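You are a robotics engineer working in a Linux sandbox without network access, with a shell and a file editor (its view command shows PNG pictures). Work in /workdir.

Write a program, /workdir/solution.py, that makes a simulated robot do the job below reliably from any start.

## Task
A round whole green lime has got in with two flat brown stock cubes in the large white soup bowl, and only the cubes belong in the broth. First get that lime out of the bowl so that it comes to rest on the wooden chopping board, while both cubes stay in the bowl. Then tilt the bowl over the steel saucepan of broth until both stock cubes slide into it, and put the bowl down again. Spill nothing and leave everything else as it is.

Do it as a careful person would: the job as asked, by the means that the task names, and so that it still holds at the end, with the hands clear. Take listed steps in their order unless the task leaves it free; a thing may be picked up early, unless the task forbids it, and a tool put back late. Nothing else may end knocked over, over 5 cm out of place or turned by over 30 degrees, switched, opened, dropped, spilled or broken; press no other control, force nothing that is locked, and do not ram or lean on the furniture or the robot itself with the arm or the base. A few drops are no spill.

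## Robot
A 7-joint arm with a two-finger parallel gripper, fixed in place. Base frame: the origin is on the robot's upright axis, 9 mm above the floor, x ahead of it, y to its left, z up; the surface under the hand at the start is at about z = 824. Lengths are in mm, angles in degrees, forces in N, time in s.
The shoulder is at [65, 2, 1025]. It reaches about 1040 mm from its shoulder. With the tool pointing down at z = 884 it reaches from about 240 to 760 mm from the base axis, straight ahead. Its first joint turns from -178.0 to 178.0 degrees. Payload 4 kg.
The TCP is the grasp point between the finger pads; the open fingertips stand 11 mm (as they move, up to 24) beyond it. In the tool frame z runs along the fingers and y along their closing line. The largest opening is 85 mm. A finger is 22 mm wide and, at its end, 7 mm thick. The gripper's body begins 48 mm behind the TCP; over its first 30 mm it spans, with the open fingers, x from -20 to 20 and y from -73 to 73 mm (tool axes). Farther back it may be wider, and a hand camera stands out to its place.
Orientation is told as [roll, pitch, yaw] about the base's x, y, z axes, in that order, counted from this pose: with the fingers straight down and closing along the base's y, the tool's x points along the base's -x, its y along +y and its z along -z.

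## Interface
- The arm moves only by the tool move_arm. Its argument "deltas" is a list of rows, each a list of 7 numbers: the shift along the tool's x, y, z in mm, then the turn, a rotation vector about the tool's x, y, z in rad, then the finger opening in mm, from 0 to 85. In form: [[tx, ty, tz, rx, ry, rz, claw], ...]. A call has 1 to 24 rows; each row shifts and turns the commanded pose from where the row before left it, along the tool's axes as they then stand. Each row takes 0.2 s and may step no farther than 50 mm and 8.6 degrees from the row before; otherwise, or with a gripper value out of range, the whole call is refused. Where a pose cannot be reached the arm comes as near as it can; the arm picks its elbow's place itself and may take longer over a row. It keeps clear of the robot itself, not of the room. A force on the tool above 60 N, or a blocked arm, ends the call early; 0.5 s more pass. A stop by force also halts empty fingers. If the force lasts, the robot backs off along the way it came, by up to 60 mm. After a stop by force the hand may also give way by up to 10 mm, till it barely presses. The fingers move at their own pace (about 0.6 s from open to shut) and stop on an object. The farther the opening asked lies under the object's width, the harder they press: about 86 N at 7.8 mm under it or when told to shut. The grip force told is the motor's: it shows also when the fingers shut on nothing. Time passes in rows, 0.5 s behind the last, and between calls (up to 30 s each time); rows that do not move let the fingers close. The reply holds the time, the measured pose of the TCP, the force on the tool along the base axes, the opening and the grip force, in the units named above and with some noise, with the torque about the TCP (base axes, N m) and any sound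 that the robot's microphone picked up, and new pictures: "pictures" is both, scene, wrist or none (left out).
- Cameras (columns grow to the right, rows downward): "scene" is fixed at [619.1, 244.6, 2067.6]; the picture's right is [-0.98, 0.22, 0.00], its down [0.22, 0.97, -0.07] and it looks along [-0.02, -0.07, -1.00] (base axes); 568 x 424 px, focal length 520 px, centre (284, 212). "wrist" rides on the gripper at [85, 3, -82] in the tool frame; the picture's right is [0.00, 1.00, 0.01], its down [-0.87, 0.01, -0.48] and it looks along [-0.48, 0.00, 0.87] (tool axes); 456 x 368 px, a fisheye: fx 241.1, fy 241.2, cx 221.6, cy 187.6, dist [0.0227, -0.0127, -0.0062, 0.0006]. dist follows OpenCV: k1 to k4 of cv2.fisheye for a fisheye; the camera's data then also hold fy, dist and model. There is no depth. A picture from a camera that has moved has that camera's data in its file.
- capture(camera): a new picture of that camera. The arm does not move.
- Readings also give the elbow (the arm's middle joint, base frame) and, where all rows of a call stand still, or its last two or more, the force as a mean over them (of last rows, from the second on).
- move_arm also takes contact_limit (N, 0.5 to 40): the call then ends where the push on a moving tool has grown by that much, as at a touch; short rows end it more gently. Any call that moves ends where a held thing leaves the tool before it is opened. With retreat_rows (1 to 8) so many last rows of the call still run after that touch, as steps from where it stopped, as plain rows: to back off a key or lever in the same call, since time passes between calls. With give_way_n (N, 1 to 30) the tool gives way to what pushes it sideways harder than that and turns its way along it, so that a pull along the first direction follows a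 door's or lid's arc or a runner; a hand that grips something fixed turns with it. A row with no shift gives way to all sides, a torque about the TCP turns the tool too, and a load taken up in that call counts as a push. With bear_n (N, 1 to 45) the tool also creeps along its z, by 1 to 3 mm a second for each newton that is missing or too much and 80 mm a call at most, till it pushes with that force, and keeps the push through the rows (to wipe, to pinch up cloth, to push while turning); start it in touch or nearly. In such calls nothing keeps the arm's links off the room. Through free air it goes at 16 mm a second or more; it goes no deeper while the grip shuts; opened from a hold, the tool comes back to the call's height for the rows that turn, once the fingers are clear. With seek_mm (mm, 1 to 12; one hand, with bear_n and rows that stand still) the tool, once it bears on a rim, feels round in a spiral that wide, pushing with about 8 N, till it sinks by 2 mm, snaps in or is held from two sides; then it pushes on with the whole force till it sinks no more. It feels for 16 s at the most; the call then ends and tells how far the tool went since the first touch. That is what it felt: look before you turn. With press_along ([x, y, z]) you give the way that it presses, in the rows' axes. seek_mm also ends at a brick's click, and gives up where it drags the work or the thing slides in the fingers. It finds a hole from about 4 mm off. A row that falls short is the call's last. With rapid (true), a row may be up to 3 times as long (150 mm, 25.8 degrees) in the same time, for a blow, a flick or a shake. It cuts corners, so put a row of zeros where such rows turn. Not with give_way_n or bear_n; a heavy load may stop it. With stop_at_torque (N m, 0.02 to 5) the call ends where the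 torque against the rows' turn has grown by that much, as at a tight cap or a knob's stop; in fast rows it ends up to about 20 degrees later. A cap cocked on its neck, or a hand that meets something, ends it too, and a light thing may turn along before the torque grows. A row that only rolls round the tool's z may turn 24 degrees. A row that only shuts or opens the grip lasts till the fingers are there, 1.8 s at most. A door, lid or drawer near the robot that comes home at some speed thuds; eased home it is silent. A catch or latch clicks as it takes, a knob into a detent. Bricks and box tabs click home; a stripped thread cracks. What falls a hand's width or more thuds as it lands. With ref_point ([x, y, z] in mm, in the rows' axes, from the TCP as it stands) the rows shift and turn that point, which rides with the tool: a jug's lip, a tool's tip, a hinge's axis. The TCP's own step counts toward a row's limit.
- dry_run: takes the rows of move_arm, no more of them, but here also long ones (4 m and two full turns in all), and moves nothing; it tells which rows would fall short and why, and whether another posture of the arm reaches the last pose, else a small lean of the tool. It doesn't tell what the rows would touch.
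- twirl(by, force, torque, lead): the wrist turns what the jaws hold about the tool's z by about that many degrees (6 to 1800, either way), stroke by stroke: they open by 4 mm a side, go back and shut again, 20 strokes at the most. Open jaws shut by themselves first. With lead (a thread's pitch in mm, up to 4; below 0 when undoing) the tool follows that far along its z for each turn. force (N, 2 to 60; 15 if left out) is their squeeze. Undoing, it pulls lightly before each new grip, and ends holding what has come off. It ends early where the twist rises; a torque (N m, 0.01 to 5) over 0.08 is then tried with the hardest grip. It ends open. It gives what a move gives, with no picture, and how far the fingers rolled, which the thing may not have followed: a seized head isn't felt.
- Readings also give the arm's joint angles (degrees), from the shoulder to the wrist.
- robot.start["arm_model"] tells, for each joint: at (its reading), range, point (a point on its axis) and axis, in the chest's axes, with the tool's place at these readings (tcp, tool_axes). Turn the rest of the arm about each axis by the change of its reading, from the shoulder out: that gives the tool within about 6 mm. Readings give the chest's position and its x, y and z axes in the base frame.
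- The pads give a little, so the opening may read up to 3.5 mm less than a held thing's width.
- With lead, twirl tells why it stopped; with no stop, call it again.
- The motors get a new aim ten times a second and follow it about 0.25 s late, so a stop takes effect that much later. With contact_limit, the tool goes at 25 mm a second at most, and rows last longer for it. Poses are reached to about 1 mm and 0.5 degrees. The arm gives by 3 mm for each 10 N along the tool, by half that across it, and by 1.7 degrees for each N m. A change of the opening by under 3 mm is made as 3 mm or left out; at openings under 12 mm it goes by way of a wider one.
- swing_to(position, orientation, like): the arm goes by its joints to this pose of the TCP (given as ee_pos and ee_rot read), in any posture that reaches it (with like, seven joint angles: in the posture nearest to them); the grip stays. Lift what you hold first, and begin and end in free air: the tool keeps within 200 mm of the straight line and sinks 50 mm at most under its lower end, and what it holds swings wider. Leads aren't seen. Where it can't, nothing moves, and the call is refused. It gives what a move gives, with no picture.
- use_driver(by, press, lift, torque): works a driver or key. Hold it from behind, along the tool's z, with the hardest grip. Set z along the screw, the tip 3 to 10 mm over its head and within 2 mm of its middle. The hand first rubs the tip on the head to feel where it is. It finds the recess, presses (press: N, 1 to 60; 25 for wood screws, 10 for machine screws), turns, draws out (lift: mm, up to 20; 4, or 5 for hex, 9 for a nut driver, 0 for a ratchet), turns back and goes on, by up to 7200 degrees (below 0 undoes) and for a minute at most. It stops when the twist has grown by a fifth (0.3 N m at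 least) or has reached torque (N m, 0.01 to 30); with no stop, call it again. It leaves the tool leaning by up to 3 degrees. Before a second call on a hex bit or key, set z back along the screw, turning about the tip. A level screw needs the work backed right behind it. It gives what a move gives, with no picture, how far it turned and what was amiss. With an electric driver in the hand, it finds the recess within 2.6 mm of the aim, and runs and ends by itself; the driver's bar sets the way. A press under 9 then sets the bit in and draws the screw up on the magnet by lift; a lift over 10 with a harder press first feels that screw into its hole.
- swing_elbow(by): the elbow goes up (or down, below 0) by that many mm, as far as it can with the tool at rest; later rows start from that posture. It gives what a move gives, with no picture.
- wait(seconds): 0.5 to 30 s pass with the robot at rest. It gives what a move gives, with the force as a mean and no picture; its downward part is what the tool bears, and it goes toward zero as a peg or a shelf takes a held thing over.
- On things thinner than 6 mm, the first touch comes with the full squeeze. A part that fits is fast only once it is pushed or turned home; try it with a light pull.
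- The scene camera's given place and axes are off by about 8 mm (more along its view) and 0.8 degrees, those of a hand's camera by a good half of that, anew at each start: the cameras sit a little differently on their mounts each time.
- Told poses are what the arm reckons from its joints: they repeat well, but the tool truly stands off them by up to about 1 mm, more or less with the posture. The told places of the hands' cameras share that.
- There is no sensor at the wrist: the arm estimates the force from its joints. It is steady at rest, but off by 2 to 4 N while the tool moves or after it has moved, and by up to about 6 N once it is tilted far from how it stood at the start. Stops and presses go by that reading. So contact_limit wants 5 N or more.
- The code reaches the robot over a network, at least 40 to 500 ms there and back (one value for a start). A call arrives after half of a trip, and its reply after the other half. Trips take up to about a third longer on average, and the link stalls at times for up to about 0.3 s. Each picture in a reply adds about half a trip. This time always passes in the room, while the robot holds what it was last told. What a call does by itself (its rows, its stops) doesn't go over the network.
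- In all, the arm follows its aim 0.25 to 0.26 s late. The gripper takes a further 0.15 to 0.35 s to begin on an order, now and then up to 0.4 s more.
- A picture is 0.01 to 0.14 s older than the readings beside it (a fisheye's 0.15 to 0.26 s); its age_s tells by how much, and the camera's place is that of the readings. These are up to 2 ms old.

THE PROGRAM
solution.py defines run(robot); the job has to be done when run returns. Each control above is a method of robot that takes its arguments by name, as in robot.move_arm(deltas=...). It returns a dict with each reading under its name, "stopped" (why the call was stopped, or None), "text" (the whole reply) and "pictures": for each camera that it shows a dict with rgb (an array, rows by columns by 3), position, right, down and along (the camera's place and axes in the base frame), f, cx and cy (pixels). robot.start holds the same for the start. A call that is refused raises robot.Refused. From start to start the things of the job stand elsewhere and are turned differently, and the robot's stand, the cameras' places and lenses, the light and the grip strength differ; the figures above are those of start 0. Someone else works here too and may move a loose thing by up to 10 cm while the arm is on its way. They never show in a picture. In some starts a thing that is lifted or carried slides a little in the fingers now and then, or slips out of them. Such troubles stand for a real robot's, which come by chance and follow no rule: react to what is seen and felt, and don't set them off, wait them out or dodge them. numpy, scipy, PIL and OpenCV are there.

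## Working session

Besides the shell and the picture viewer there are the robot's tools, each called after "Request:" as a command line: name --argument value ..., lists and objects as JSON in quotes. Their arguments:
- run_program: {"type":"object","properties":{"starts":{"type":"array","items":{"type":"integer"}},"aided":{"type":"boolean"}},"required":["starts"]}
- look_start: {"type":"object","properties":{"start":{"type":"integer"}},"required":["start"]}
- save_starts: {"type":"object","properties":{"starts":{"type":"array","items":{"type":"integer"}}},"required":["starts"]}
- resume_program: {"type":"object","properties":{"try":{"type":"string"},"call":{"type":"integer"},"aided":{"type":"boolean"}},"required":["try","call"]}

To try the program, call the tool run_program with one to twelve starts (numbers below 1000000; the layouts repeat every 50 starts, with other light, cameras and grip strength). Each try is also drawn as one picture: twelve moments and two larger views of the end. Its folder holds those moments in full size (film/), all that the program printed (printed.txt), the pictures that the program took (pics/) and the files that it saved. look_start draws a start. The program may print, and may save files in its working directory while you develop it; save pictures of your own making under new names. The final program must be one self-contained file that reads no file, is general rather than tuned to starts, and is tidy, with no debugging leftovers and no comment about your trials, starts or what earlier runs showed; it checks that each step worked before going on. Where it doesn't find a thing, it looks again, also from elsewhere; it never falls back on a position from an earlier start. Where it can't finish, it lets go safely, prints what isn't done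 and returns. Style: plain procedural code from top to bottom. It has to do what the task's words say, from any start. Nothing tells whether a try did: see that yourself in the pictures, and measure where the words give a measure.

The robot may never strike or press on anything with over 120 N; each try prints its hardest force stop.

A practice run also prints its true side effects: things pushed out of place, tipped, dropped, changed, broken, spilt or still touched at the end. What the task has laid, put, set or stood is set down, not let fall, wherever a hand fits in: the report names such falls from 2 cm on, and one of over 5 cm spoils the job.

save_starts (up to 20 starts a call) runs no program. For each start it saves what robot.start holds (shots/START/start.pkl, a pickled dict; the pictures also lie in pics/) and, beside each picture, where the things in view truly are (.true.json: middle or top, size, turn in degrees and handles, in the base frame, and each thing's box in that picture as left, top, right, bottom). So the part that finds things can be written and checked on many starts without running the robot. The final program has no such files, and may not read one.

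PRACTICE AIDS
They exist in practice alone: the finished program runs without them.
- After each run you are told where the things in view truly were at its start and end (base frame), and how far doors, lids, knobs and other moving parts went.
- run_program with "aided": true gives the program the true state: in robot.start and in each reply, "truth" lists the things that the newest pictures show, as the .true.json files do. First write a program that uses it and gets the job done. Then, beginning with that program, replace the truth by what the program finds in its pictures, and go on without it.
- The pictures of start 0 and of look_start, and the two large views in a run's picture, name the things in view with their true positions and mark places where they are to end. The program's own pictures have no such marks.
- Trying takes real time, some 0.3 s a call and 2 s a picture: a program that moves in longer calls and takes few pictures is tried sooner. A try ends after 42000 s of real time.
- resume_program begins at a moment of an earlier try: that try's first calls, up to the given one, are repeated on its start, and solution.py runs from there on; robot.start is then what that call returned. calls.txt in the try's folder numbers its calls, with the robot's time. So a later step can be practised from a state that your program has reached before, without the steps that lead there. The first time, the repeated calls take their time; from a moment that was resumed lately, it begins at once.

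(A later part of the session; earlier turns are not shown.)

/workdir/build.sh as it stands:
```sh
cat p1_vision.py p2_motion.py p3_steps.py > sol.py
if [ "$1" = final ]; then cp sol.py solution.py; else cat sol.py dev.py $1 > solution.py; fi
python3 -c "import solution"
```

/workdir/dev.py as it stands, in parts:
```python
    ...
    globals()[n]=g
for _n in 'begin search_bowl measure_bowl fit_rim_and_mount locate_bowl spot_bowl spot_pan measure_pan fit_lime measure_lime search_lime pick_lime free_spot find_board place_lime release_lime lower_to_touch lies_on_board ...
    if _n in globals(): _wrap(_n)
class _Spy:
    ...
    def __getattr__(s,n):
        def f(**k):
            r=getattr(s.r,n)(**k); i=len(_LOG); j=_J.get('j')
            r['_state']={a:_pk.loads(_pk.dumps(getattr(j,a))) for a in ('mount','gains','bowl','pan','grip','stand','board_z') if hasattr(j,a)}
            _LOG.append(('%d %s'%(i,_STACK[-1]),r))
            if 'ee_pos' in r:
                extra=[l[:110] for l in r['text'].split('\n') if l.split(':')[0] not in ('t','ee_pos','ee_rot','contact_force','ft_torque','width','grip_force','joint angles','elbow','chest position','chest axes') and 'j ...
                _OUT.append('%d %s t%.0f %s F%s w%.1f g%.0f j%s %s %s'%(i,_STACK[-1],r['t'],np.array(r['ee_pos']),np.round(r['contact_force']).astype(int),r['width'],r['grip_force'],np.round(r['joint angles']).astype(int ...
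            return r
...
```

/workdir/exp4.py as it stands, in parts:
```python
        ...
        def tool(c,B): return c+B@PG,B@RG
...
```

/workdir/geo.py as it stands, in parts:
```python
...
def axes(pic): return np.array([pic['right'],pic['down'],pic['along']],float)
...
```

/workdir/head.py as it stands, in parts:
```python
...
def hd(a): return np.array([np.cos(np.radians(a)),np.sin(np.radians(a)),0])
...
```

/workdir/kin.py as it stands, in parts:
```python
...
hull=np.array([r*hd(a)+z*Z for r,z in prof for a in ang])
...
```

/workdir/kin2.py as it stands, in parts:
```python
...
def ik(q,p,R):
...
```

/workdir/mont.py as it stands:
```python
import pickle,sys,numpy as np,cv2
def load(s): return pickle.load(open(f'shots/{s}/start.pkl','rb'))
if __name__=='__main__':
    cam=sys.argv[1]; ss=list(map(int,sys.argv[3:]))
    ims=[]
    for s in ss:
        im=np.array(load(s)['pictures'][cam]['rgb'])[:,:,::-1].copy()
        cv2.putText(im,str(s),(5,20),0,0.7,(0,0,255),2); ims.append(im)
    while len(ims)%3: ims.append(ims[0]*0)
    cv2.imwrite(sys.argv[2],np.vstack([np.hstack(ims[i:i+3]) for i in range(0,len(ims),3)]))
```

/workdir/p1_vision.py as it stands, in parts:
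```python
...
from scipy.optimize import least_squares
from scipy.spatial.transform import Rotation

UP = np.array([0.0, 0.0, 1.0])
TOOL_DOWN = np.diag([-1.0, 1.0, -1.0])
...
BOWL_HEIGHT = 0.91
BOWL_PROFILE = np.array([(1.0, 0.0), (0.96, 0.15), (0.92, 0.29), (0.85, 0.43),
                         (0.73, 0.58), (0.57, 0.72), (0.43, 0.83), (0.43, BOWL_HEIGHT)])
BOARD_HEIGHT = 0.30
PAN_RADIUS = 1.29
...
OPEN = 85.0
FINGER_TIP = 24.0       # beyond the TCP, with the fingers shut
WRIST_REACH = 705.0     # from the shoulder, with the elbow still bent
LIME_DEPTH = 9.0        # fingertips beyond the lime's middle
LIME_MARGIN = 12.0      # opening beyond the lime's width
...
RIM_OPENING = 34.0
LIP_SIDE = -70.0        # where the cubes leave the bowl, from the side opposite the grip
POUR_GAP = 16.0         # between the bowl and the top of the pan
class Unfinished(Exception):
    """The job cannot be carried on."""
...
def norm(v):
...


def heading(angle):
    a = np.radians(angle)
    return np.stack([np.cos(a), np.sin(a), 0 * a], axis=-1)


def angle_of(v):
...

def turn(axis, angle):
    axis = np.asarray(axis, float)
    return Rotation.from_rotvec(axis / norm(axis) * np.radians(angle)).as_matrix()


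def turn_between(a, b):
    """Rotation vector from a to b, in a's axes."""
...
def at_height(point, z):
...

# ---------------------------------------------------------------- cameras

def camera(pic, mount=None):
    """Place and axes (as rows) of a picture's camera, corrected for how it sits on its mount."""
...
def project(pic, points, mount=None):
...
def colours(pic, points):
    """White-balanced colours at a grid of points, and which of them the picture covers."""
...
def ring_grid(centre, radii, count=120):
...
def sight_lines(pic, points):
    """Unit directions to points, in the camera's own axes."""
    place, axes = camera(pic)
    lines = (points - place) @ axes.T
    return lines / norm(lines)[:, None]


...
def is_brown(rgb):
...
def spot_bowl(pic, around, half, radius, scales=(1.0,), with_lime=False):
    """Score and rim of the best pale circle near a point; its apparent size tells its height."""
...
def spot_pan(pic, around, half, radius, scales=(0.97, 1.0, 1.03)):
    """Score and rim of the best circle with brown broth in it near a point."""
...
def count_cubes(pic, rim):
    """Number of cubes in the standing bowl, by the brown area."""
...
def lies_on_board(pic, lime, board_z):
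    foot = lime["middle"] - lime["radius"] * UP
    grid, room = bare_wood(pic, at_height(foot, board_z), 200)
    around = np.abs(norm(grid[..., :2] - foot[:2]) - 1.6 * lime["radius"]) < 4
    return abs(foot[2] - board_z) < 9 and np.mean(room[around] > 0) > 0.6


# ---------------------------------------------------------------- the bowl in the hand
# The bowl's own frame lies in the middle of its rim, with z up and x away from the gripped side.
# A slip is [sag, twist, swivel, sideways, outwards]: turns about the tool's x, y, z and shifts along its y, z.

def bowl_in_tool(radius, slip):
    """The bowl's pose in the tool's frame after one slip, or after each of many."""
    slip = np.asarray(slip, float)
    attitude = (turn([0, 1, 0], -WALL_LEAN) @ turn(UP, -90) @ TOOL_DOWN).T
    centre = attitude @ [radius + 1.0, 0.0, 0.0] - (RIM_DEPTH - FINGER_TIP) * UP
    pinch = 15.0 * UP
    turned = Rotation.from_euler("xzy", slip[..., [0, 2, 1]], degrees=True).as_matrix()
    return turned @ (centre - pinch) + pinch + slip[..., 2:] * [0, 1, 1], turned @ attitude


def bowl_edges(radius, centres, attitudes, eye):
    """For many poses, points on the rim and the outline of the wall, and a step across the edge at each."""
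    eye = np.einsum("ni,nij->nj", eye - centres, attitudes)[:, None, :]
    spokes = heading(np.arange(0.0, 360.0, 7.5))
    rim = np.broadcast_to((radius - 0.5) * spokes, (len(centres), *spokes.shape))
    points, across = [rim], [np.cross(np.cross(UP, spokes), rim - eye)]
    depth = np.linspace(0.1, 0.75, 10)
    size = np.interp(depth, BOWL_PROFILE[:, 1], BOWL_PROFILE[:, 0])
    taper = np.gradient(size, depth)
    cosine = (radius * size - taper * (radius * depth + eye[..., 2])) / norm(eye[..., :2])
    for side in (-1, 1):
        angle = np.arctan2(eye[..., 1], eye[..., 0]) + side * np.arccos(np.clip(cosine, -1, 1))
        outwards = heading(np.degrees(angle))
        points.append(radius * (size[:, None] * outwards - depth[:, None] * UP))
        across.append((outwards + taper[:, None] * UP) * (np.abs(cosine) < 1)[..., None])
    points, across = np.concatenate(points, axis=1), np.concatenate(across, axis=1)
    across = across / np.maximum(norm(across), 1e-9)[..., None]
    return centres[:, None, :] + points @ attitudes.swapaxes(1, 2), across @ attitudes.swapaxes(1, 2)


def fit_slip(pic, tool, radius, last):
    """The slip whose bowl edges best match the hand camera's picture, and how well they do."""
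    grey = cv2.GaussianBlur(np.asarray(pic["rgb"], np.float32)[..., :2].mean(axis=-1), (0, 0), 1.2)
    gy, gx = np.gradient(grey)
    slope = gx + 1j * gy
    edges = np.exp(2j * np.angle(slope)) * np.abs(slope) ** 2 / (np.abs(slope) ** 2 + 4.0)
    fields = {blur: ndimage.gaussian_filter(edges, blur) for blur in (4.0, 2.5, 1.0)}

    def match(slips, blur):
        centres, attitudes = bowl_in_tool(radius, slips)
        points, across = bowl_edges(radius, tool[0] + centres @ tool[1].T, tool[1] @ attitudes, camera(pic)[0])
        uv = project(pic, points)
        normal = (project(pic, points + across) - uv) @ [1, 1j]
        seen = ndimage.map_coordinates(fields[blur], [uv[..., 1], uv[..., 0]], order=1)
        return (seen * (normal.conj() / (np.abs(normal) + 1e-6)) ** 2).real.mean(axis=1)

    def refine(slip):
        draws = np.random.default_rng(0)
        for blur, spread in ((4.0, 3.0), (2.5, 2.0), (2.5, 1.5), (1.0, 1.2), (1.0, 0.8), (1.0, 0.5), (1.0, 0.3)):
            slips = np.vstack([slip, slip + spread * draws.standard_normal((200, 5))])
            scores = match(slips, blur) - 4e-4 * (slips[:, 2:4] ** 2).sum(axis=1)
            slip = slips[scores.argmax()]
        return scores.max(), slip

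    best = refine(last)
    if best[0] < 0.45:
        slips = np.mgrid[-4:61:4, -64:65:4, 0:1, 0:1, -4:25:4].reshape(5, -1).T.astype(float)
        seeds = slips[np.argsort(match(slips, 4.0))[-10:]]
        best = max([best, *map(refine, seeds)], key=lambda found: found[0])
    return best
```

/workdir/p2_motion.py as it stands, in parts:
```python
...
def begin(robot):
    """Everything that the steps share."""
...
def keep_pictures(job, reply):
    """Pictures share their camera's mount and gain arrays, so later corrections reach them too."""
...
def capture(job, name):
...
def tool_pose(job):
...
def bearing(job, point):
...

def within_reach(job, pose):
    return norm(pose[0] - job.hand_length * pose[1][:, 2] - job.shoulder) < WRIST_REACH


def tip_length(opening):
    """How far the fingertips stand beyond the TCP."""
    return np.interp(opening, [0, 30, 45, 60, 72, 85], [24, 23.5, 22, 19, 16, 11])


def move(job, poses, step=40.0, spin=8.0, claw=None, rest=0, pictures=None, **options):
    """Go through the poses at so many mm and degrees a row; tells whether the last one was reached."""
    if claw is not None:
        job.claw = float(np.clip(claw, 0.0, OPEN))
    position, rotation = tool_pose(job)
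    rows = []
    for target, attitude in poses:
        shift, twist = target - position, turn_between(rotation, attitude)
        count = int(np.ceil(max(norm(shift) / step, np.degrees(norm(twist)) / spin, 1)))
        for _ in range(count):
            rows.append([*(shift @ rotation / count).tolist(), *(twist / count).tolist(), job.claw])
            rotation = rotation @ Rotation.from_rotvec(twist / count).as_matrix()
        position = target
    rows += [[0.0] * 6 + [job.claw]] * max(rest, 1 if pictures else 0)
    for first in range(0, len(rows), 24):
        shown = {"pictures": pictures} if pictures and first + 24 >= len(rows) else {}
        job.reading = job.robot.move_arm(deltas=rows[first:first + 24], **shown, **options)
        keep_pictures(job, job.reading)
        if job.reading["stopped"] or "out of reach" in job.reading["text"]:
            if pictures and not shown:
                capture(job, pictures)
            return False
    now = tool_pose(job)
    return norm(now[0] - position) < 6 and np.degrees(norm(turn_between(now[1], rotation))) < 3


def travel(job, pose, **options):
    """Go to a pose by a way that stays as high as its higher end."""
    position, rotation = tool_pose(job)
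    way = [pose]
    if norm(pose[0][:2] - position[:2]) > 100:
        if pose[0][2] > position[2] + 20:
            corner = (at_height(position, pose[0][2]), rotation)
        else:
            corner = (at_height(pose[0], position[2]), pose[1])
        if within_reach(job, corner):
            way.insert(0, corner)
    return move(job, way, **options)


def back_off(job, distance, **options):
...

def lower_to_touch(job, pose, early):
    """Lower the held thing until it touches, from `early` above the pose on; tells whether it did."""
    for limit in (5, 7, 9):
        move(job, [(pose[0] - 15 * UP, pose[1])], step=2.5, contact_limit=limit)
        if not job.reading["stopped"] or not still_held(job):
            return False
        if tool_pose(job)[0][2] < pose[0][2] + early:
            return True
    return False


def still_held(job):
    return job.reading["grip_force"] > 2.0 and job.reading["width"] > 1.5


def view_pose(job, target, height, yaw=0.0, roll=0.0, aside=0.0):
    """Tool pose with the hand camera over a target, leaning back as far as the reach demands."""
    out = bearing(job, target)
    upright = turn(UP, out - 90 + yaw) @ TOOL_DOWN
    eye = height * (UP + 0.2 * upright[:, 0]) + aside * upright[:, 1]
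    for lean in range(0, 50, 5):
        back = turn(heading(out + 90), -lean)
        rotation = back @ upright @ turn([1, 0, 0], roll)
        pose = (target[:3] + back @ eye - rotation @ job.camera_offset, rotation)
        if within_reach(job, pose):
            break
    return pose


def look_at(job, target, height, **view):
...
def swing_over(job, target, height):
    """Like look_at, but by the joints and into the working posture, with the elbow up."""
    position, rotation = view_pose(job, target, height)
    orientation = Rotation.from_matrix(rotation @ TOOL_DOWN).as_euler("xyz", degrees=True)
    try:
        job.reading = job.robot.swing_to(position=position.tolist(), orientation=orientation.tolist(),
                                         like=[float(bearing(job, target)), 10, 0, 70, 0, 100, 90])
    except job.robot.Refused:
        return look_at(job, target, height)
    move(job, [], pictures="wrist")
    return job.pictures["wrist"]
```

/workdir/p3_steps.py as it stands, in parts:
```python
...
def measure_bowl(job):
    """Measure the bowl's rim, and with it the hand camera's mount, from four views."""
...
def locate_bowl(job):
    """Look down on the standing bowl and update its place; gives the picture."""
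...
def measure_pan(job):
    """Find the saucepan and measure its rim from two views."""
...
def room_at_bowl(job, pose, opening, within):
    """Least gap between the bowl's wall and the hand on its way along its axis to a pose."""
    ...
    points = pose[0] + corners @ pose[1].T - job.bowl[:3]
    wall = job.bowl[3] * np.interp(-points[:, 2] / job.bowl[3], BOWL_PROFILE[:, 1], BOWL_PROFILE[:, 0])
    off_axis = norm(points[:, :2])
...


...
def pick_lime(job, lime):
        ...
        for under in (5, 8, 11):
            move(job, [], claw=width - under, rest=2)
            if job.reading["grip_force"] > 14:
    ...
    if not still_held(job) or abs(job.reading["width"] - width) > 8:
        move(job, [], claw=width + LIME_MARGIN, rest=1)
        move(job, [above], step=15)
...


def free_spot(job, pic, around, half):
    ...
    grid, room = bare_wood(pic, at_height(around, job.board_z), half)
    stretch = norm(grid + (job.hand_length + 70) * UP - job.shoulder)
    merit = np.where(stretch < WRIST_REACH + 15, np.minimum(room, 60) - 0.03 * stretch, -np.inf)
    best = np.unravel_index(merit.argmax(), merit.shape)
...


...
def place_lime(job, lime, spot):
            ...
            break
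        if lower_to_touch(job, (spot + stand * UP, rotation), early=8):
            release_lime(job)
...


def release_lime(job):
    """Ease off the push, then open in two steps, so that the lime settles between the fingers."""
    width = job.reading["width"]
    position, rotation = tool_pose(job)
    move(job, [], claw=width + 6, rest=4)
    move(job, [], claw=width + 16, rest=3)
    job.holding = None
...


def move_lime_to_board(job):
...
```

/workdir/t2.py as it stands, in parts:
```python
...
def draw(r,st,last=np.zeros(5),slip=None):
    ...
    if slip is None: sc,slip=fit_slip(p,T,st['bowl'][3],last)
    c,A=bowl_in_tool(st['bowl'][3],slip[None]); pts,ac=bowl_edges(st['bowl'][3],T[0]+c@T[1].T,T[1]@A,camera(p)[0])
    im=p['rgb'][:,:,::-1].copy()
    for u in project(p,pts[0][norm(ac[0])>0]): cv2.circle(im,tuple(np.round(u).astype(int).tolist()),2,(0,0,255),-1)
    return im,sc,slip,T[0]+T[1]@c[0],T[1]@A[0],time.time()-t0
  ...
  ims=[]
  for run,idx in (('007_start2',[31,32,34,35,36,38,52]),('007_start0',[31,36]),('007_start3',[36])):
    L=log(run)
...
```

View /workdir/v/a.png

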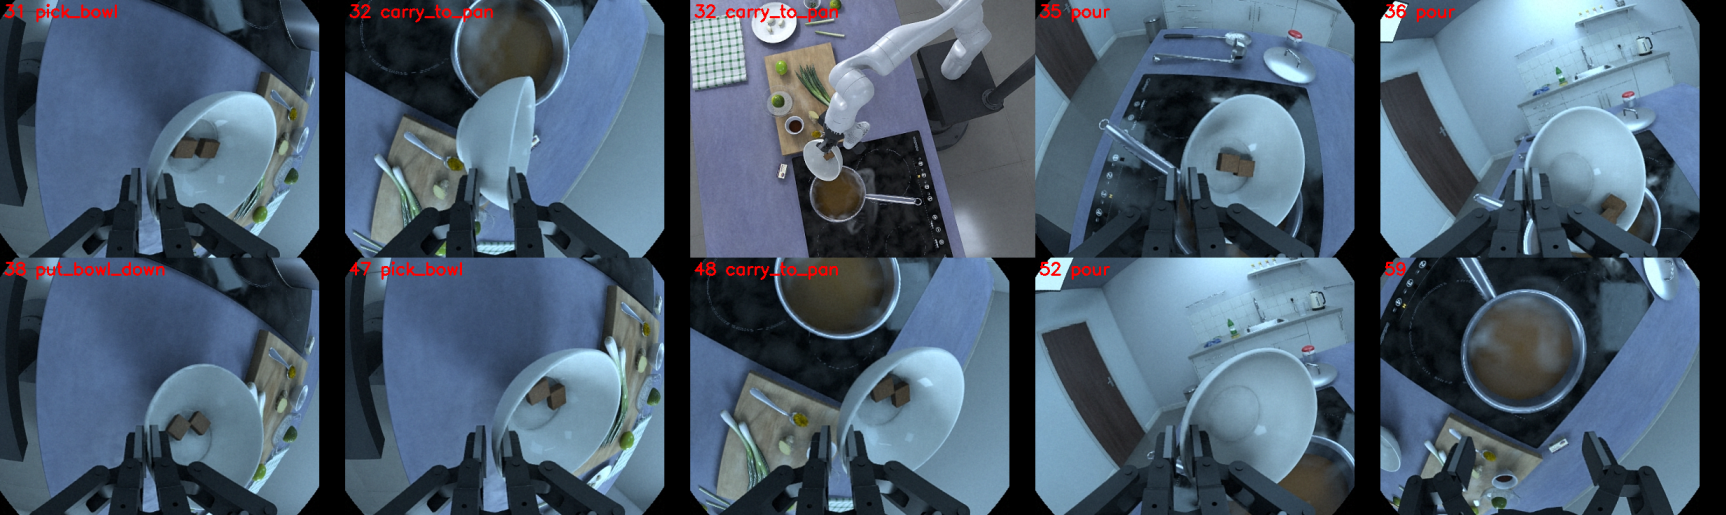

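```bash
cd /workdir; sed -i 's/31,32,34,35/31,32,37,35/' t2.py; python3 t2.py
```

```text
007_start2 31 0.52 [-0.4  0.3 -0.7  2.4  2.9] 0.1s
007_start2 32 0.63 [49.1  3.1 -0.9 -5.5 13.9] 0.4s
007_start2 37 0.47 [  0.4 -46.7   7.7  -1.   16.6] 0.4s
007_start2 35 0.54 [ -1.7 -28.8   1.3   1.9   9.1] 0.4s
007_start2 36 0.51 [  0.6 -43.    7.4  -0.4  11.8] 0.4s
007_start2 38 0.50 [  1.8 -42.    5.5  -4.1   7.8] 0.4s
007_start2 52 0.54 [ -7.4 -15.4   2.3   1.5   2.8] 0.4s
007_start0 31 0.53 [-1.9  0.9  0.   1.8  4.5] 0.1s
007_start0 36 0.61 [-1.7  1.5 -0.8 -0.5  0.5] 0.0s
007_start3 36 0.62 [-0.5  1.  -1.2  1.7 -3.3] 0.1s
0.59 [-2.7 -0.2 -0.2 -0.6  7.2] 11.6 err [-0.5  1.   1.2] -0.2
0.58 [-2.7  0.8  2.6 -0.8  1.4] 11.2 err [-0.9  1.4 -1. ] 0.3
0.56 [ -0.4 -12.5   1.7  -3.5   7.1] 4.4 err [-0.9 -3.3  1.3] 1.3
0.49 [  3.  -13.7  -0.   -1.3   5.9] 4.4 err [-0.9  1.1  3. ] 2.9
0.54 [ -1.1 -27.1   5.4  -2.6  10.5] 4.1 err [ 1.  -5.7  1.2] 1.9
0.48 [ -0.5 -26.6   4.2  -4.2  11.7] 4.1 err [-5.2  0.2  1.9] -2.0
0.57 [-1.4 -0.4  1.5  2.   0.2] 11.6 err [-0.3  2.9 -1.9] -0.6
0.62 [-2.6  1.2 -0.8 -3.9 11.3] 3.2 err [-0.9 -0.8  2.1] -0.0
0.63 [-1.7  0.1 -0.8 -0.8 -1.5] 10.0 err [ 0.2 -0.7  2.5] -0.2
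0.52 [ 0.1 -0.7  0.2  2.6  5.6] 11.2 err [ 0.7  1.7 -0.9] 0.4
0.52 [-3.1  1.5  0.1  2.1  5.2] 10.9 err [ 0.1  4.8 -4.4] -1.4
0.46 [-5.9 20.8 -2.1 -1.9  0.6] 10.4 err [-2.1  0.6  2.2] -0.3
0.52 [17.2 60.8  8.2 -2.2  6.3] 10.0 err [-18.2  16.8  24.8] 41.9
```

View /workdir/v/a.png

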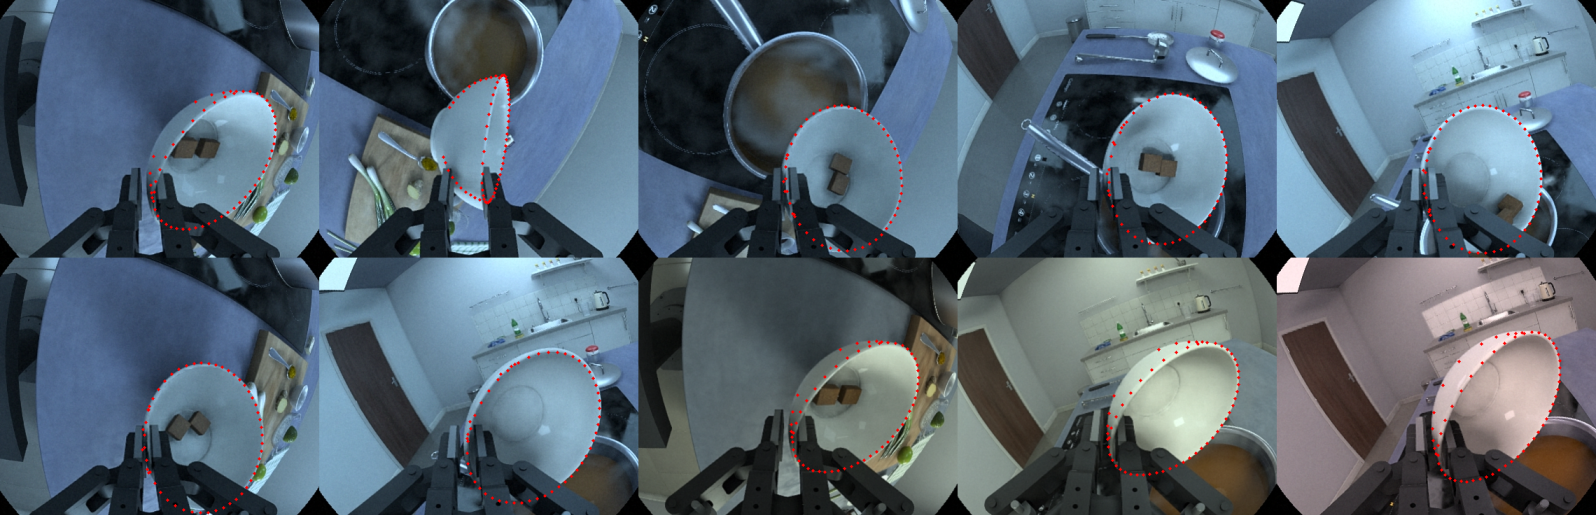

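```bash
cd /workdir; cat > kin4.py <<'E'
from kin2 import *
def P(D,zt,t,phi,al,shift=0,beta=19.5):
    gam=phi-al; g=hd(180-gam); u=hd(-phi); pan=np.array([D+60,0,zt])
    z=-(np.cos(np.radians(beta))*Z+np.sin(np.radians(beta))*g); x=-np.cross(Z,g); R=np.c_[x,np.cross(z,x),z]
    T=turn(np.cross(Z,u),t); lip=pan+u*np.interp(t,[0,50,72,100,125],[55,0,-25,-25,-10])-[shift,0,0]
    c=lip-T@(69*u); c[2]+=zt+np.interp(t,[0,70],[40,16])-(c+hull@T.T)[:,2].min()
    return c+T@(70*g+7*z),T@R
def wd(p,R): return np.linalg.norm(p-309.5*R[:,2]-[60,0,1025])
for al,phis in ((20,(55,110,125)),(30,(60,105,115)),(30,(50,90,115)),(40,(60,95,110))):
  for D,zt in ((770,985),(700,960),(600,930),(600,985)):
    q=[0,30,0,70,0,80,60]; Q=[]; sh=[]
    for t in range(0,121,5):
        phi=np.interp(t,[0,60,100],phis)
        s=next(s for s in range(0,300,5) if wd(*P(D,zt,t,phi,al,s))<712); sh.append(s)
        q=ik(q,*P(D,zt,t,phi,al,s)); Q.append(q)
    print(al,phis,D,zt,sh[::2],np.round(np.min(Q,0)).astype(int)[3:],np.round(np.max(Q,0)).astype(int)[3:])
E
python3 kin4.py
```

```text
20 (55, 110, 125) 770 985 [15, 65, 95, 115, 110, 85, 50, 15, 0, 0, 0, 0, 0] [ 29 -82  51   2] [ 76   9 101  64]
20 (55, 110, 125) 700 960 [0, 0, 10, 25, 25, 5, 0, 0, 0, 0, 0, 0, 0] [ 29 -87  52   7] [91 11 98 76]
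20 (55, 110, 125) 600 930 [0, 0, 0, 0, 0, 0, 0, 0, 0, 0, 0, 0, 0] [ 62 -94  60  21] [109  14  85  88]
20 (55, 110, 125) 600 985 [0, 0, 0, 0, 0, 0, 0, 0, 0, 0, 0, 0, 0] [ 52 -96  64  16] [109  14  90  81]
30 (60, 105, 115) 770 985 [5, 45, 70, 85, 80, 55, 25, 0, 0, 0, 0, 0, 0] [ 29 -74  59  16] [67  8 96 65]
30 (60, 105, 115) 700 960 [0, 0, 0, 0, 0, 0, 0, 0, 0, 0, 0, 0, 0] [ 32 -80  60  24] [83 11 93 77]
30 (60, 105, 115) 600 930 [0, 0, 0, 0, 0, 0, 0, 0, 0, 0, 0, 0, 0] [ 70 -86  58  35] [103  14  87  91]
30 (60, 105, 115) 600 985 [0, 0, 0, 0, 0, 0, 0, 0, 0, 0, 0, 0, 0] [ 60 -89  67  31] [102  13  91  85]
30 (50, 90, 115) 770 985 [0, 30, 60, 80, 90, 80, 60, 35, 0, 0, 0, 0, 0] [ 29 -75  60  26] [ 67   8 100  65]
30 (50, 90, 115) 700 960 [0, 0, 0, 0, 5, 0, 0, 0, 0, 0, 0, 0, 0] [ 29 -80  61  33] [83  9 98 77]
30 (50, 90, 115) 600 930 [0, 0, 0, 0, 0, 0, 0, 0, 0, 0, 0, 0, 0] [ 68 -86  54  48] [103  12  87  91]
30 (50, 90, 115) 600 985 [0, 0, 0, 0, 0, 0, 0, 0, 0, 0, 0, 0, 0] [ 59 -89  63  43] [102  11  90  85]
40 (60, 95, 110) 770 985 [0, 20, 45, 55, 55, 40, 20, 0, 0, 0, 0, 0, 0] [ 29 -72  61  34] [65  8 95 73]
40 (60, 95, 110) 700 960 [0, 0, 0, 0, 0, 0, 0, 0, 0, 0, 0, 0, 0] [ 42 -79  63  44] [82  9 87 85]
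40 (60, 95, 110) 600 930 [0, 0, 0, 0, 0, 0, 0, 0, 0, 0, 0, 0, 0] [ 75 -83  54  55] [102  12  87 100]
40 (60, 95, 110) 600 985 [0, 0, 0, 0, 0, 0, 0, 0, 0, 0, 0, 0, 0] [ 67 -88  64  51] [101  11  92  95]
```

```bash
cd /workdir; python3 - <<'E'
import re
def cut(s,a,b,new):
    i=s.index(a); j=s.index(b,i) if b else len(s)
    return s[:i]+new+s[j:]
s=open('p1_vision.py').read()
s=cut(s,'BOWL_PROFILE =','BOARD_HEIGHT','''BOWL_FOOT = 0.43
BOWL_FOCUS = 0.09       # the wall is part of a sphere whose middle lies this far over the rim
''')
s=s.replace('import Rotation\n','import Rotation, Slerp\n')
s=cut(s,'LIP_SIDE =','\n\nclass','')
s=s.replace('''# ---------------------------------------------------------------- cameras
''','''def wall_radius(radius, depth):
    """The bowl's outer radius at a depth under its rim."""
    focus = BOWL_FOCUS * radius
    squared = radius ** 2 + focus ** 2 - (np.maximum(depth, 0) + focus) ** 2
    return np.sqrt(np.maximum(squared, (BOWL_FOOT * radius) ** 2))


def bowl_shell(radius):
    """Points on the bowl's outside, from the middle of its rim."""
    spokes = heading(np.arange(0.0, 360.0, 10.0))
    return np.concatenate([wall_radius(radius, depth) * spokes - depth * UP
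                           for depth in np.linspace(0, BOWL_HEIGHT * radius, 9)])


# ---------------------------------------------------------------- cameras
''')
s=s.replace('abs(foot[2] - board_z) < 9','abs(foot[2] - board_z) < 11')
s=cut(s,'def bowl_edges','def fit_slip','''def bowl_edges(radius, slips, eye):
    """For each slip: points on the rim and the outline, a step across the edge at each, and which show."""
    centres, attitudes = bowl_in_tool(radius, slips)
    centres, axis = centres[:, None, :], attitudes[:, None, :, 2]
    circle = heading(np.arange(0.0, 360.0, 7.5))
    spokes = circle @ attitudes.swapaxes(1, 2)
    rim = centres + (radius - 0.5) * spokes

    focus = centres + BOWL_FOCUS * radius * axis
    ratio = radius / norm(eye - focus)[..., None]
    to_eye = unit(eye - focus)
    side = unit(np.cross(axis, to_eye))
    around = circle[:, :1] * side + circle[:, 1:2] * np.cross(to_eye, side)
    grazed = ratio * to_eye + np.sqrt(np.maximum(1 - ratio ** 2, 0)) * around
    outline = focus + radius * grazed
    depth = ((centres - outline) * axis).sum(axis=-1) / radius

    points = np.concatenate([rim, outline], axis=1)
    across = np.concatenate([unit(np.cross(np.cross(axis, spokes), rim - eye)), grazed], axis=1)
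    exists = np.concatenate([np.ones(depth.shape, bool), (depth > 0.05) & (depth < 0.8)], axis=1)
    return points, across, exists & ~behind_fingers(points, eye)


def behind_fingers(points, eye):
    """Which points of the tool's frame the nearly shut fingers hide from the hand camera."""
    rays = points - eye
    crossing = eye + rays * ((11 - eye[0]) / np.minimum(rays[..., :1], -1e-6))
    span = 15 + 1.3 * np.maximum(-8 - crossing[..., 2], 0)
    return (points[..., 0] < 11) & (crossing[..., 2] < FINGER_TIP) & (np.abs(crossing[..., 1]) < span)


''')
s=cut(s,'        centres, attitudes = bowl_in_tool(radius, slips)\n        points','    def refine','''        points, across, shown = bowl_edges(radius, slips, (camera(pic)[0] - tool[0]) @ tool[1])
        uv, beside = project(pic, tool[0] + np.array([points, points + across]) @ tool[1].T)
        seen = ndimage.map_coordinates(fields[blur], [uv[..., 1], uv[..., 0]], order=1)
        agreement = (seen * np.exp(-2j * np.angle((beside - uv) @ [1, 1j]))).real
        return (agreement * shown).sum(axis=1) / (shown.sum(axis=1) + 10)

''')
s=s.replace('''def heading(angle):''','''def unit(v):
    return v / np.maximum(norm(v), 1e-9)[..., None]


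def heading(angle):''')
s=s.replace('''    lines = (points - place) @ axes.T
    return lines / norm(lines)[:, None]''','''    return unit((points - place) @ axes.T)''')
s=s.replace('''    axis = np.asarray(axis, float)
    return Rotation.from_rotvec(axis / norm(axis) * np.radians(angle)).as_matrix()''','''    return Rotation.from_rotvec(unit(np.asarray(axis, float)) * np.radians(angle)).as_matrix()''')
s=s.replace('if best[0] < 0.45:','if best[0] < 0.55:')
s+='''
def shows_cubes(pic, centre, attitude, radius):
    """Whether anything brown is seen through the held bowl's opening."""
    opening = ring_grid(np.zeros(3), radius * np.sqrt(np.linspace(0.01, 0.8, 60)))
    rgb, inside = colours(pic, centre + opening @ attitude.T)
    return np.mean(is_brown(rgb) & inside) > 0.004

'''
open('p1_vision.py','w').write(s)

s=open('p2_motion.py').read()
s=cut(s,'def move(','def travel','''def rows_through(job, positions, rotations):
    position, rotation = tool_pose(job)
    rows = []
    for target, attitude in zip(positions, rotations):
        rows.append([*((target - position) @ rotation).tolist(), *turn_between(rotation, attitude).tolist(), job.claw])
        position, rotation = target, attitude
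    return rows


def send(job, rows, **options):
    """One call of the arm; tells whether all its rows ran."""
    job.reading = job.robot.move_arm(deltas=rows, **options)
    keep_pictures(job, job.reading)
    return not job.reading["stopped"] and "out of reach" not in job.reading["text"]


def move(job, poses, step=36.0, spin=6.5, claw=None, pictures="none", **options):
    """Go through the poses at up to so many mm and degrees a row; tells whether the last one was reached.

    With a thing in the hand, the arm speeds up and slows down gradually.
    """
    if claw is not None:
        job.claw = float(np.clip(claw, 0.0, OPEN))
    positions, rotations = map(np.array, zip(tool_pose(job), *poses))
    turns = np.degrees([norm(turn_between(a, b)) for a, b in zip(rotations, rotations[1:])])
    lengths = np.maximum(norm(np.diff(positions, axis=0)) / step, turns / spin) + 1e-6
    marks = np.append(0.0, np.cumsum(lengths))
    attitude_at = Slerp(marks, Rotation.from_matrix(rotations))
    ramp = 3 if job.holding and "contact_limit" not in options else 0
    stages = np.linspace(0.0, marks[-1], int(np.ceil(marks[-1] / (23 - ramp))) + 1)
    for first, last in zip(stages, stages[1:]):
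        count = np.arange(1, np.ceil(last - first) + ramp + 1)
        speeds = np.minimum(np.minimum(count, count[::-1]), ramp + 1)
        along = np.minimum(first + (last - first) * np.cumsum(speeds) / speeds.sum(), marks[-1])
        places = np.transpose([np.interp(along, marks, coordinate) for coordinate in positions.T])
        rows = rows_through(job, places, attitude_at(along).as_matrix())
        shown = pictures if last == stages[-1] else "none"
        if not send(job, rows + [[0.0] * 6 + [job.claw]] * (shown != "none"), pictures=shown, **options):
            if shown != pictures:
                capture(job, pictures)
            return False
    position, rotation = tool_pose(job)
    return norm(position - positions[-1]) < 6 and np.degrees(norm(turn_between(rotation, rotations[-1]))) < 3


def set_claw(job, opening, rows=2, **options):
    job.claw = float(np.clip(opening, 0.0, OPEN))
    send(job, [[0.0] * 6 + [job.claw]] * rows, **options)


''')
s=cut(s,'def lower_to_touch','def still_held','''def lower_to_touch(job, pose, limit, early):
    """Lower the held thing until it bears, at most `early` above the pose; tells whether it does."""
    for _ in range(3):
        move(job, [(pose[0] - 12 * UP, pose[1])], step=2.5, contact_limit=limit)
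        if not job.reading["stopped"] or not still_held(job):
            return False
        if tool_pose(job)[0][2] < pose[0][2] + early:
            return True
    return False


''')
s=s.replace('''    move(job, [], pictures="wrist")
    return job.pictures["wrist"]''','''    set_claw(job, OPEN, rows=1, pictures="wrist")
    return job.pictures["wrist"]''')
s=s.replace('[24, 23.5, 22','[FINGER_TIP, 23.5, 22')
open('p2_motion.py','w').write(s)

s=open('p3_steps.py').read()
s=s.replace('''wall = job.bowl[3] * np.interp(-points[:, 2] / job.bowl[3], BOWL_PROFILE[:, 1], BOWL_PROFILE[:, 0])''','wall = wall_radius(job.bowl[3], -points[:, 2])')
s=s.replace('move(job, [], claw=width - under, rest=2)','set_claw(job, width - under)').replace('move(job, [], claw=width + LIME_MARGIN, rest=1)','set_claw(job, width + LIME_MARGIN)')
s=s.replace('move(job, [], claw=width + 6, rest=4)','set_claw(job, width + 6, rows=4)').replace('move(job, [], claw=width + 16, rest=3)','set_claw(job, width + 16, rows=3)')
s=s.replace('rotation), early=8)','rotation), limit=7, early=8)').replace('Ease off the push, then open','Open')
s=cut(s,'# ---------------------------------------------------------------- the bowl\n',None,'''# ---------------------------------------------------------------- the bowl

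def tool_for(job, centre, attitude):
    """The tool's pose that gives the held bowl this pose."""
    offset, turned = bowl_in_tool(job.bowl[3], job.slip)
    rotation = attitude @ turned.T
    return centre - rotation @ offset, rotation


def bowl_pose(job):
    offset, turned = bowl_in_tool(job.bowl[3], job.slip)
    position, rotation = tool_pose(job)
    return position + rotation @ offset, rotation @ turned


def check_grip(job, twist_limit=15):
    """Update the bowl's slip from the newest picture; tells whether the hold is still good."""
    if not still_held(job):
        return False
    score, slip = fit_slip(job.pictures["wrist"], tool_pose(job), job.bowl[3], job.slip)
    if score > 0.45:
        job.slip = slip
    return job.reading["width"] < job.wall + 3 and abs(job.slip[0]) < 14 and abs(job.slip[1]) < twist_limit


def firmly_held(job):
    """Whether the bowl sits in the fingers much as it was gripped."""
    return check_grip(job) and job.reading["width"] > job.wall - 3.5


def pick_bowl(job):
    """Grip the rim, as near to the robot as its elbow allows, and lift the bowl a little."""
    job.slip = np.zeros(5)
    for swing in range(20, 100, 5):
        job.stand = (job.bowl[:3].copy(), turn(UP, bearing(job, job.bowl) - swing))
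        position, rotation = tool_for(job, *job.stand)
        if stretch(job, (position, rotation)) > WRIST_NEAR:
            break
    above = (position - 60 * rotation[:, 2], rotation)
    if not travel(job, above, claw=RIM_OPENING, pictures="wrist"):
        return False
    seen = spot_bowl(job.pictures["wrist"], job.bowl, 200, job.bowl[3])[1]
    if seen is None or norm(seen[:2] - job.bowl[:2]) > 8:
        return False
    move(job, [(position, rotation)], step=5, contact_limit=7)
    if norm(tool_pose(job)[0] - position) < 3:
        set_claw(job, 0)
    if not still_held(job) or job.reading["width"] > 18:
        set_claw(job, RIM_OPENING)
        move(job, [above], step=15)
        return False
    job.holding, job.wall = "bowl", job.reading["width"]
    return move(job, [(position + 30 * UP, rotation)], step=8, pictures="wrist") and firmly_held(job)


def carry_to_pan(job):
    """Bring the level bowl over the pan, until the hand camera shows the pan where it is expected."""
    height = job.pan[2] + 145
    way = [tool_for(job, at_height(job.stand[0], height - 25), job.stand[1])]
    short = 25
    for _ in range(4):
        out = bearing(job, job.pan)
        centre = at_height(job.pan, height) - 35 * heading(out + 90) - short * heading(out)
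        pose = drawn_in(job, tool_for(job, centre, turn(UP, out - 15)))
        if not (move(job, way + [pose], step=20, pictures="wrist") and firmly_held(job)):
            return False
        way = []
        score, seen = spot_pan(job.pictures["wrist"], job.pan, 240, job.pan[3])
        if score < 0.3:
            short += 50
        elif norm(seen[:2] - job.pan[:2]) > 10:
            job.pan[:2] = seen[:2]
        else:
            return True
    job.pan = None
    return False


def pouring_pose(job, tilt, lip_side):
    """The tool's pose for a tilt of the bowl, with the lip over the pan and bowl and hand clear of it.

    The lip lies `lip_side` from the point opposite the grip. The bowl swings round as it tips, which
    keeps the wrist on the robot's side, and draws its lip back, as the cubes leave with some speed.
    """
    pan, radius = job.pan[:3], job.bowl[3]
    flow = bearing(job, pan) - np.interp(tilt, [0, 60, 100], [60, 105, 115])
    attitude = turn(heading(flow + 90), tilt) @ turn(UP, flow + lip_side)
    lip = pan + np.interp(tilt, [0, 50, 72, 100, 125], [55, 0, -25, -25, -10]) * heading(flow)
    centre = lip - radius * attitude @ heading(-lip_side)
    position, rotation = tool_for(job, centre, attitude)
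    lowest = (centre + bowl_shell(radius) @ attitude.T)[:, 2].min()
    wrist = position[2] - job.hand_length * rotation[2, 2]
    gap = np.interp(tilt, [0, 70], [40, 16])
    return position + max(pan[2] + gap - lowest, pan[2] + 50 - wrist) * UP, rotation


def choose_lip_side(job):
    """The nearer the lip lies opposite the grip, the less the bowl twists, but the farther the arm stretches."""
    for lip_side in (30, 45, 60, 75):
        poses = [pouring_pose(job, tilt, lip_side) for tilt in (65, 85, 105)]
        if all(norm(drawn_in(job, pose)[0] - pose[0]) < 25 for pose in poses):
            return lip_side
    raise Unfinished("the saucepan is out of reach")


def tilt_bowl(job, start, end, lip_side, spin):
    tilts = np.linspace(start, end, int(abs(end - start) / 5) + 2)
    way = [drawn_in(job, pouring_pose(job, tilt, lip_side)) for tilt in tilts]
    return move(job, way, step=15, spin=spin, pictures="wrist")


def pour(job):
    """Tip the bowl in stages until it looks empty or the hold gives, then level it again."""
    lip_side = choose_lip_side(job)
    tilt = 0
    for goal, spin in ((40, 5), (70, 4), (86, 2.5), (102, 2.5), (114, 2.5), (125, 2.5)):
        arrived = tilt_bowl(job, tilt, goal, lip_side, spin)
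        good = check_grip(job, twist_limit=30)
        centre, attitude = bowl_pose(job)
        tilt = min(np.degrees(np.arccos(attitude[2, 2])), goal)
        if not (arrived and good):
            break
        if tilt > 95 and not shows_cubes(job.pictures["wrist"], centre, attitude, job.bowl[3]):
            break
    if still_held(job):
        position, rotation = tool_pose(job)
        lift = 0.8 * max(job.slip[0], 0) * UP
        job.slip[0] = 0.0
        way = [pouring_pose(job, back, lip_side) for back in np.linspace(tilt, 0, 12)[1:]]
        move(job, [drawn_in(job, (place + lift, turned)) for place, turned in [(position, rotation), *way]],
             step=20, spin=6.5, pictures="wrist")


def put_bowl_down(job):
    """Set the bowl back where it stood and draw the fingers off its rim.

    A twist in the fingers is undone by the wrist; a sag rights itself as the counter takes the weight.
    """
    centre, attitude = job.stand
    for height in (max(tool_pose(job)[0][2] - centre[2], 45), 45):
        check_grip(job)
        sag = max(job.slip[0], 0)
        job.slip[:2] = 0.0, np.clip(job.slip[1], -40, 25)
        if still_held(job):
            move(job, [tool_for(job, centre + height * UP, attitude)], step=20, spin=4, pictures="wrist")
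    check_grip(job)
    sag = max(job.slip[0], 0)
    job.slip[:2] = 0.0, np.clip(job.slip[1], -40, 25)
    if still_held(job):
        move(job, [tool_for(job, centre + min(12 + sag, 45) * UP, attitude)], step=10, spin=3)
        lower_to_touch(job, tool_for(job, centre, attitude), limit=10, early=6)
    set_claw(job, job.reading["width"] + 8)
    set_claw(job, RIM_OPENING)
    job.holding = None
    back_off(job, 65)


def pour_cubes(job):
    job.pan = None
    for attempt in range(7):
        if job.pan is None:
            measure_pan(job)
        if count_cubes(locate_bowl(job), job.bowl) == 0 and attempt > 0:
            return
        if pick_bowl(job) and carry_to_pan(job):
            pour(job)
        if job.holding:
            put_bowl_down(job)
    raise Unfinished("the cubes are still in the bowl")


def run(robot):
    job = begin(robot)
    try:
        measure_bowl(job)
        move_lime_to_board(job)
        pour_cubes(job)
        look_at(job, job.pan, 220)
    except Unfinished as reason:
        print("Not done:", reason)
''')
s=s.replace('''    stretch = norm(grid + (job.hand_length + 70) * UP - job.shoulder)
    merit = np.where(stretch < WRIST_REACH + 15, np.minimum(room, 60) - 0.03 * stretch, -np.inf)''','''    distance = stretch(job, (grid + 70 * UP, TOOL_DOWN))
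    merit = np.where(distance < WRIST_REACH, np.minimum(room, 60) - 0.03 * distance, -np.inf)''')
open('p3_steps.py','w').write(s)

s=open('p2_motion.py').read()
s=cut(s,'def within_reach','def tip_length','''def stretch(job, pose):
    """Distance from the shoulder to the wrist."""
    return norm(pose[0] - job.hand_length * pose[1][:, 2] - job.shoulder)


def drawn_in(job, pose):
    """The pose, shifted towards the robot on its level as far as the reach demands."""
    wrist = pose[0] - job.hand_length * pose[1][:, 2] - job.shoulder
    excess = norm(wrist[:2]) - np.sqrt(WRIST_REACH ** 2 - wrist[2] ** 2)
    return pose[0] - max(excess, 0.0) * heading(angle_of(wrist)), pose[1]


''')
s=s.replace('if within_reach(job, corner):','if stretch(job, corner) < WRIST_REACH:').replace('if within_reach(job, pose):','if stretch(job, pose) < WRIST_REACH - 10:')
open('p2_motion.py','w').write(s)
s=open('p1_vision.py').read()
s=s.replace('WRIST_REACH = 705.0     # from the shoulder, with the elbow still bent','WRIST_REACH = 714.0     # from the shoulder, with the elbow still bent\nWRIST_NEAR = 285.0      # and with the elbow not yet folded up')
open('p1_vision.py','w').write(s)
s=open('t2.py').read()
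s=s.replace("pts,ac=bowl_edges(st['bowl'][3],T[0]+c@T[1].T,T[1]@A,camera(p)[0])","pts,ac,sh=bowl_edges(st['bowl'][3],slip[None],(camera(p)[0]-T[0])@T[1])").replace("pts[0][norm(ac[0])>0]","T[0]+pts[0][sh[0]]@T[1].T")
open('t2.py','w').write(s)
E
sed -i "s/check_grip cubes_in_held_bowl fit_held_rim/fit_slip shows_cubes choose_lip_side/; s/'grip','stand'/'slip','stand'/" dev.py; python3 t2.py | cut -c1-80; sh build.sh
cat > summ.py <<'E'
import sys,glob,re
for d in sorted(glob.glob(f'runs/{sys.argv[1]}*'),key=lambda d:int(d.split('start')[1])):
    T=open(d+'/trace.txt').read().split('\n')
    g=lambda n:[l.split('-> ')[1] for l in T if l.strip().startswith(n+' ->')]
    tf=lambda n:''.join(x[0] for x in g(n))
    sl=[[float(x) for x in re.findall(r'-?\d+\.?\d*',l)] for l in g('fit_slip')]
    W=[re.search(r' w([\d.]+) g(\d+)',l).groups() for l in T if re.match(r'\d+ (pour|carry_to_pan) ',l)]
    odd=[l.split(' t')[0]+':'+l.split("['")[-1][:60] for l in T if ("['" in l or '["' in l) and not ('lower_to_touch' in l and 'force on the tool changed' in l)]
    print(d[5:],'cal',[x[-5:-1] for x in g('fit_rim_and_mount')],'lime',tf('pick_lime'),tf('lies_on_board'),'bowl',tf('pick_bowl'),tf('carry_to_pan'),'touch',tf('lower_to_touch'),'cubes',tf('count_cubes'),tf('shows_cubes'),
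      'g',W and W[0][1],'w',W and (min(float(w[0]) for w in W),max(float(w[0]) for w in W)),'slip',sl and ('%.2f'%min(s[0] for s in sl),*[round(max((s[k] for s in sl),key=abs)) for k in (1,2,5)]),odd or '')
E
```

```text
007_start2 31 0.69 [-1.4  1.3 -0.2  0.   2.4] 0.1s
007_start2 32 0.55 [49.3  2.7 -0.2 -8.1  4.6] 0.7s
007_start2 37 0.62 [  0.6 -41.1   7.   -4.1   5.9] 0.6s
007_start2 35 0.74 [ -5.1 -27.9   4.   -1.1  13.6] 0.6s
007_start2 36 0.66 [  0.5 -43.4   7.2  -0.1  11.5] 0.6s
007_start2 38 0.66 [  1.4 -40.    7.1  -4.5   8.3] 0.7s
007_start2 52 0.69 [ -7.1 -12.1   0.5  -1.4  -2. ] 0.1s
007_start0 31 0.67 [ 0.6  0.5 -0.8 -1.8 -6. ] 0.1s
007_start0 36 0.70 [-1.8  1.4 -0.9  0.1  1.3] 0.1s
007_start3 36 0.73 [-0.1  1.  -1.5  1.9 -3.9] 0.1s
0.71 [ 0.3  0.2 -0.3 -1.6 -0.6] 11.6 err [-2.2 -4.1  1.6] 0.6
0.70 [-1.6 -0.1  0.3 -0.4 -0.1] 11.2 err [-0.4  0.8  0.8] -1.0
0.72 [ -1.  -11.3   2.8  -4.9   7.2] 4.4 err [-1.9 -4.1  1.1] 2.6
0.63 [  1.6 -12.    1.2  -4.7   6.2] 4.4 err [-3.6  0.4  3.4] 0.5
0.73 [ -3.4 -29.    5.6  -3.4  16.5] 4.1 err [-0.2 -2.7  1.5] -0.7
0.65 [ -1.7 -29.6   5.3  -1.   19.7] 4.1 err [ 0.1  1.8 -2.1] 0.6
0.71 [ 1.3  0.2 -0.9 -1.5 -8.6] 11.6 err [-1.2 -4.9  1.1] -0.4
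0.68 [-0.4  2.3 -0.7 -4.8  5.4] 3.2 err [-3.  -4.5  2.5] 1.3
0.72 [-0.6  0.  -1.  -1.5 -4.2] 10.0 err [-1.2 -2.3  2.7] -0.3
0.64 [ 1.2  1.1 -0.2 -1.  -0.1] 11.2 err [-0.8 -0.7  4.9] 2.3
0.68 [-1.8 -0.2 -0.1  0.2  0. ] 10.9 err [-0.8  1.7 -0.9] -1.7
0.53 [-5.2 20.  -1.2 -2.  -0.8] 10.4 err [-2.5 -0.2  1.6] -0.8
0.60 [-6.  19.1 -1.3 -1.2  7.6] 10.0 err [-1.4  1.  -0.1] -0.8
```

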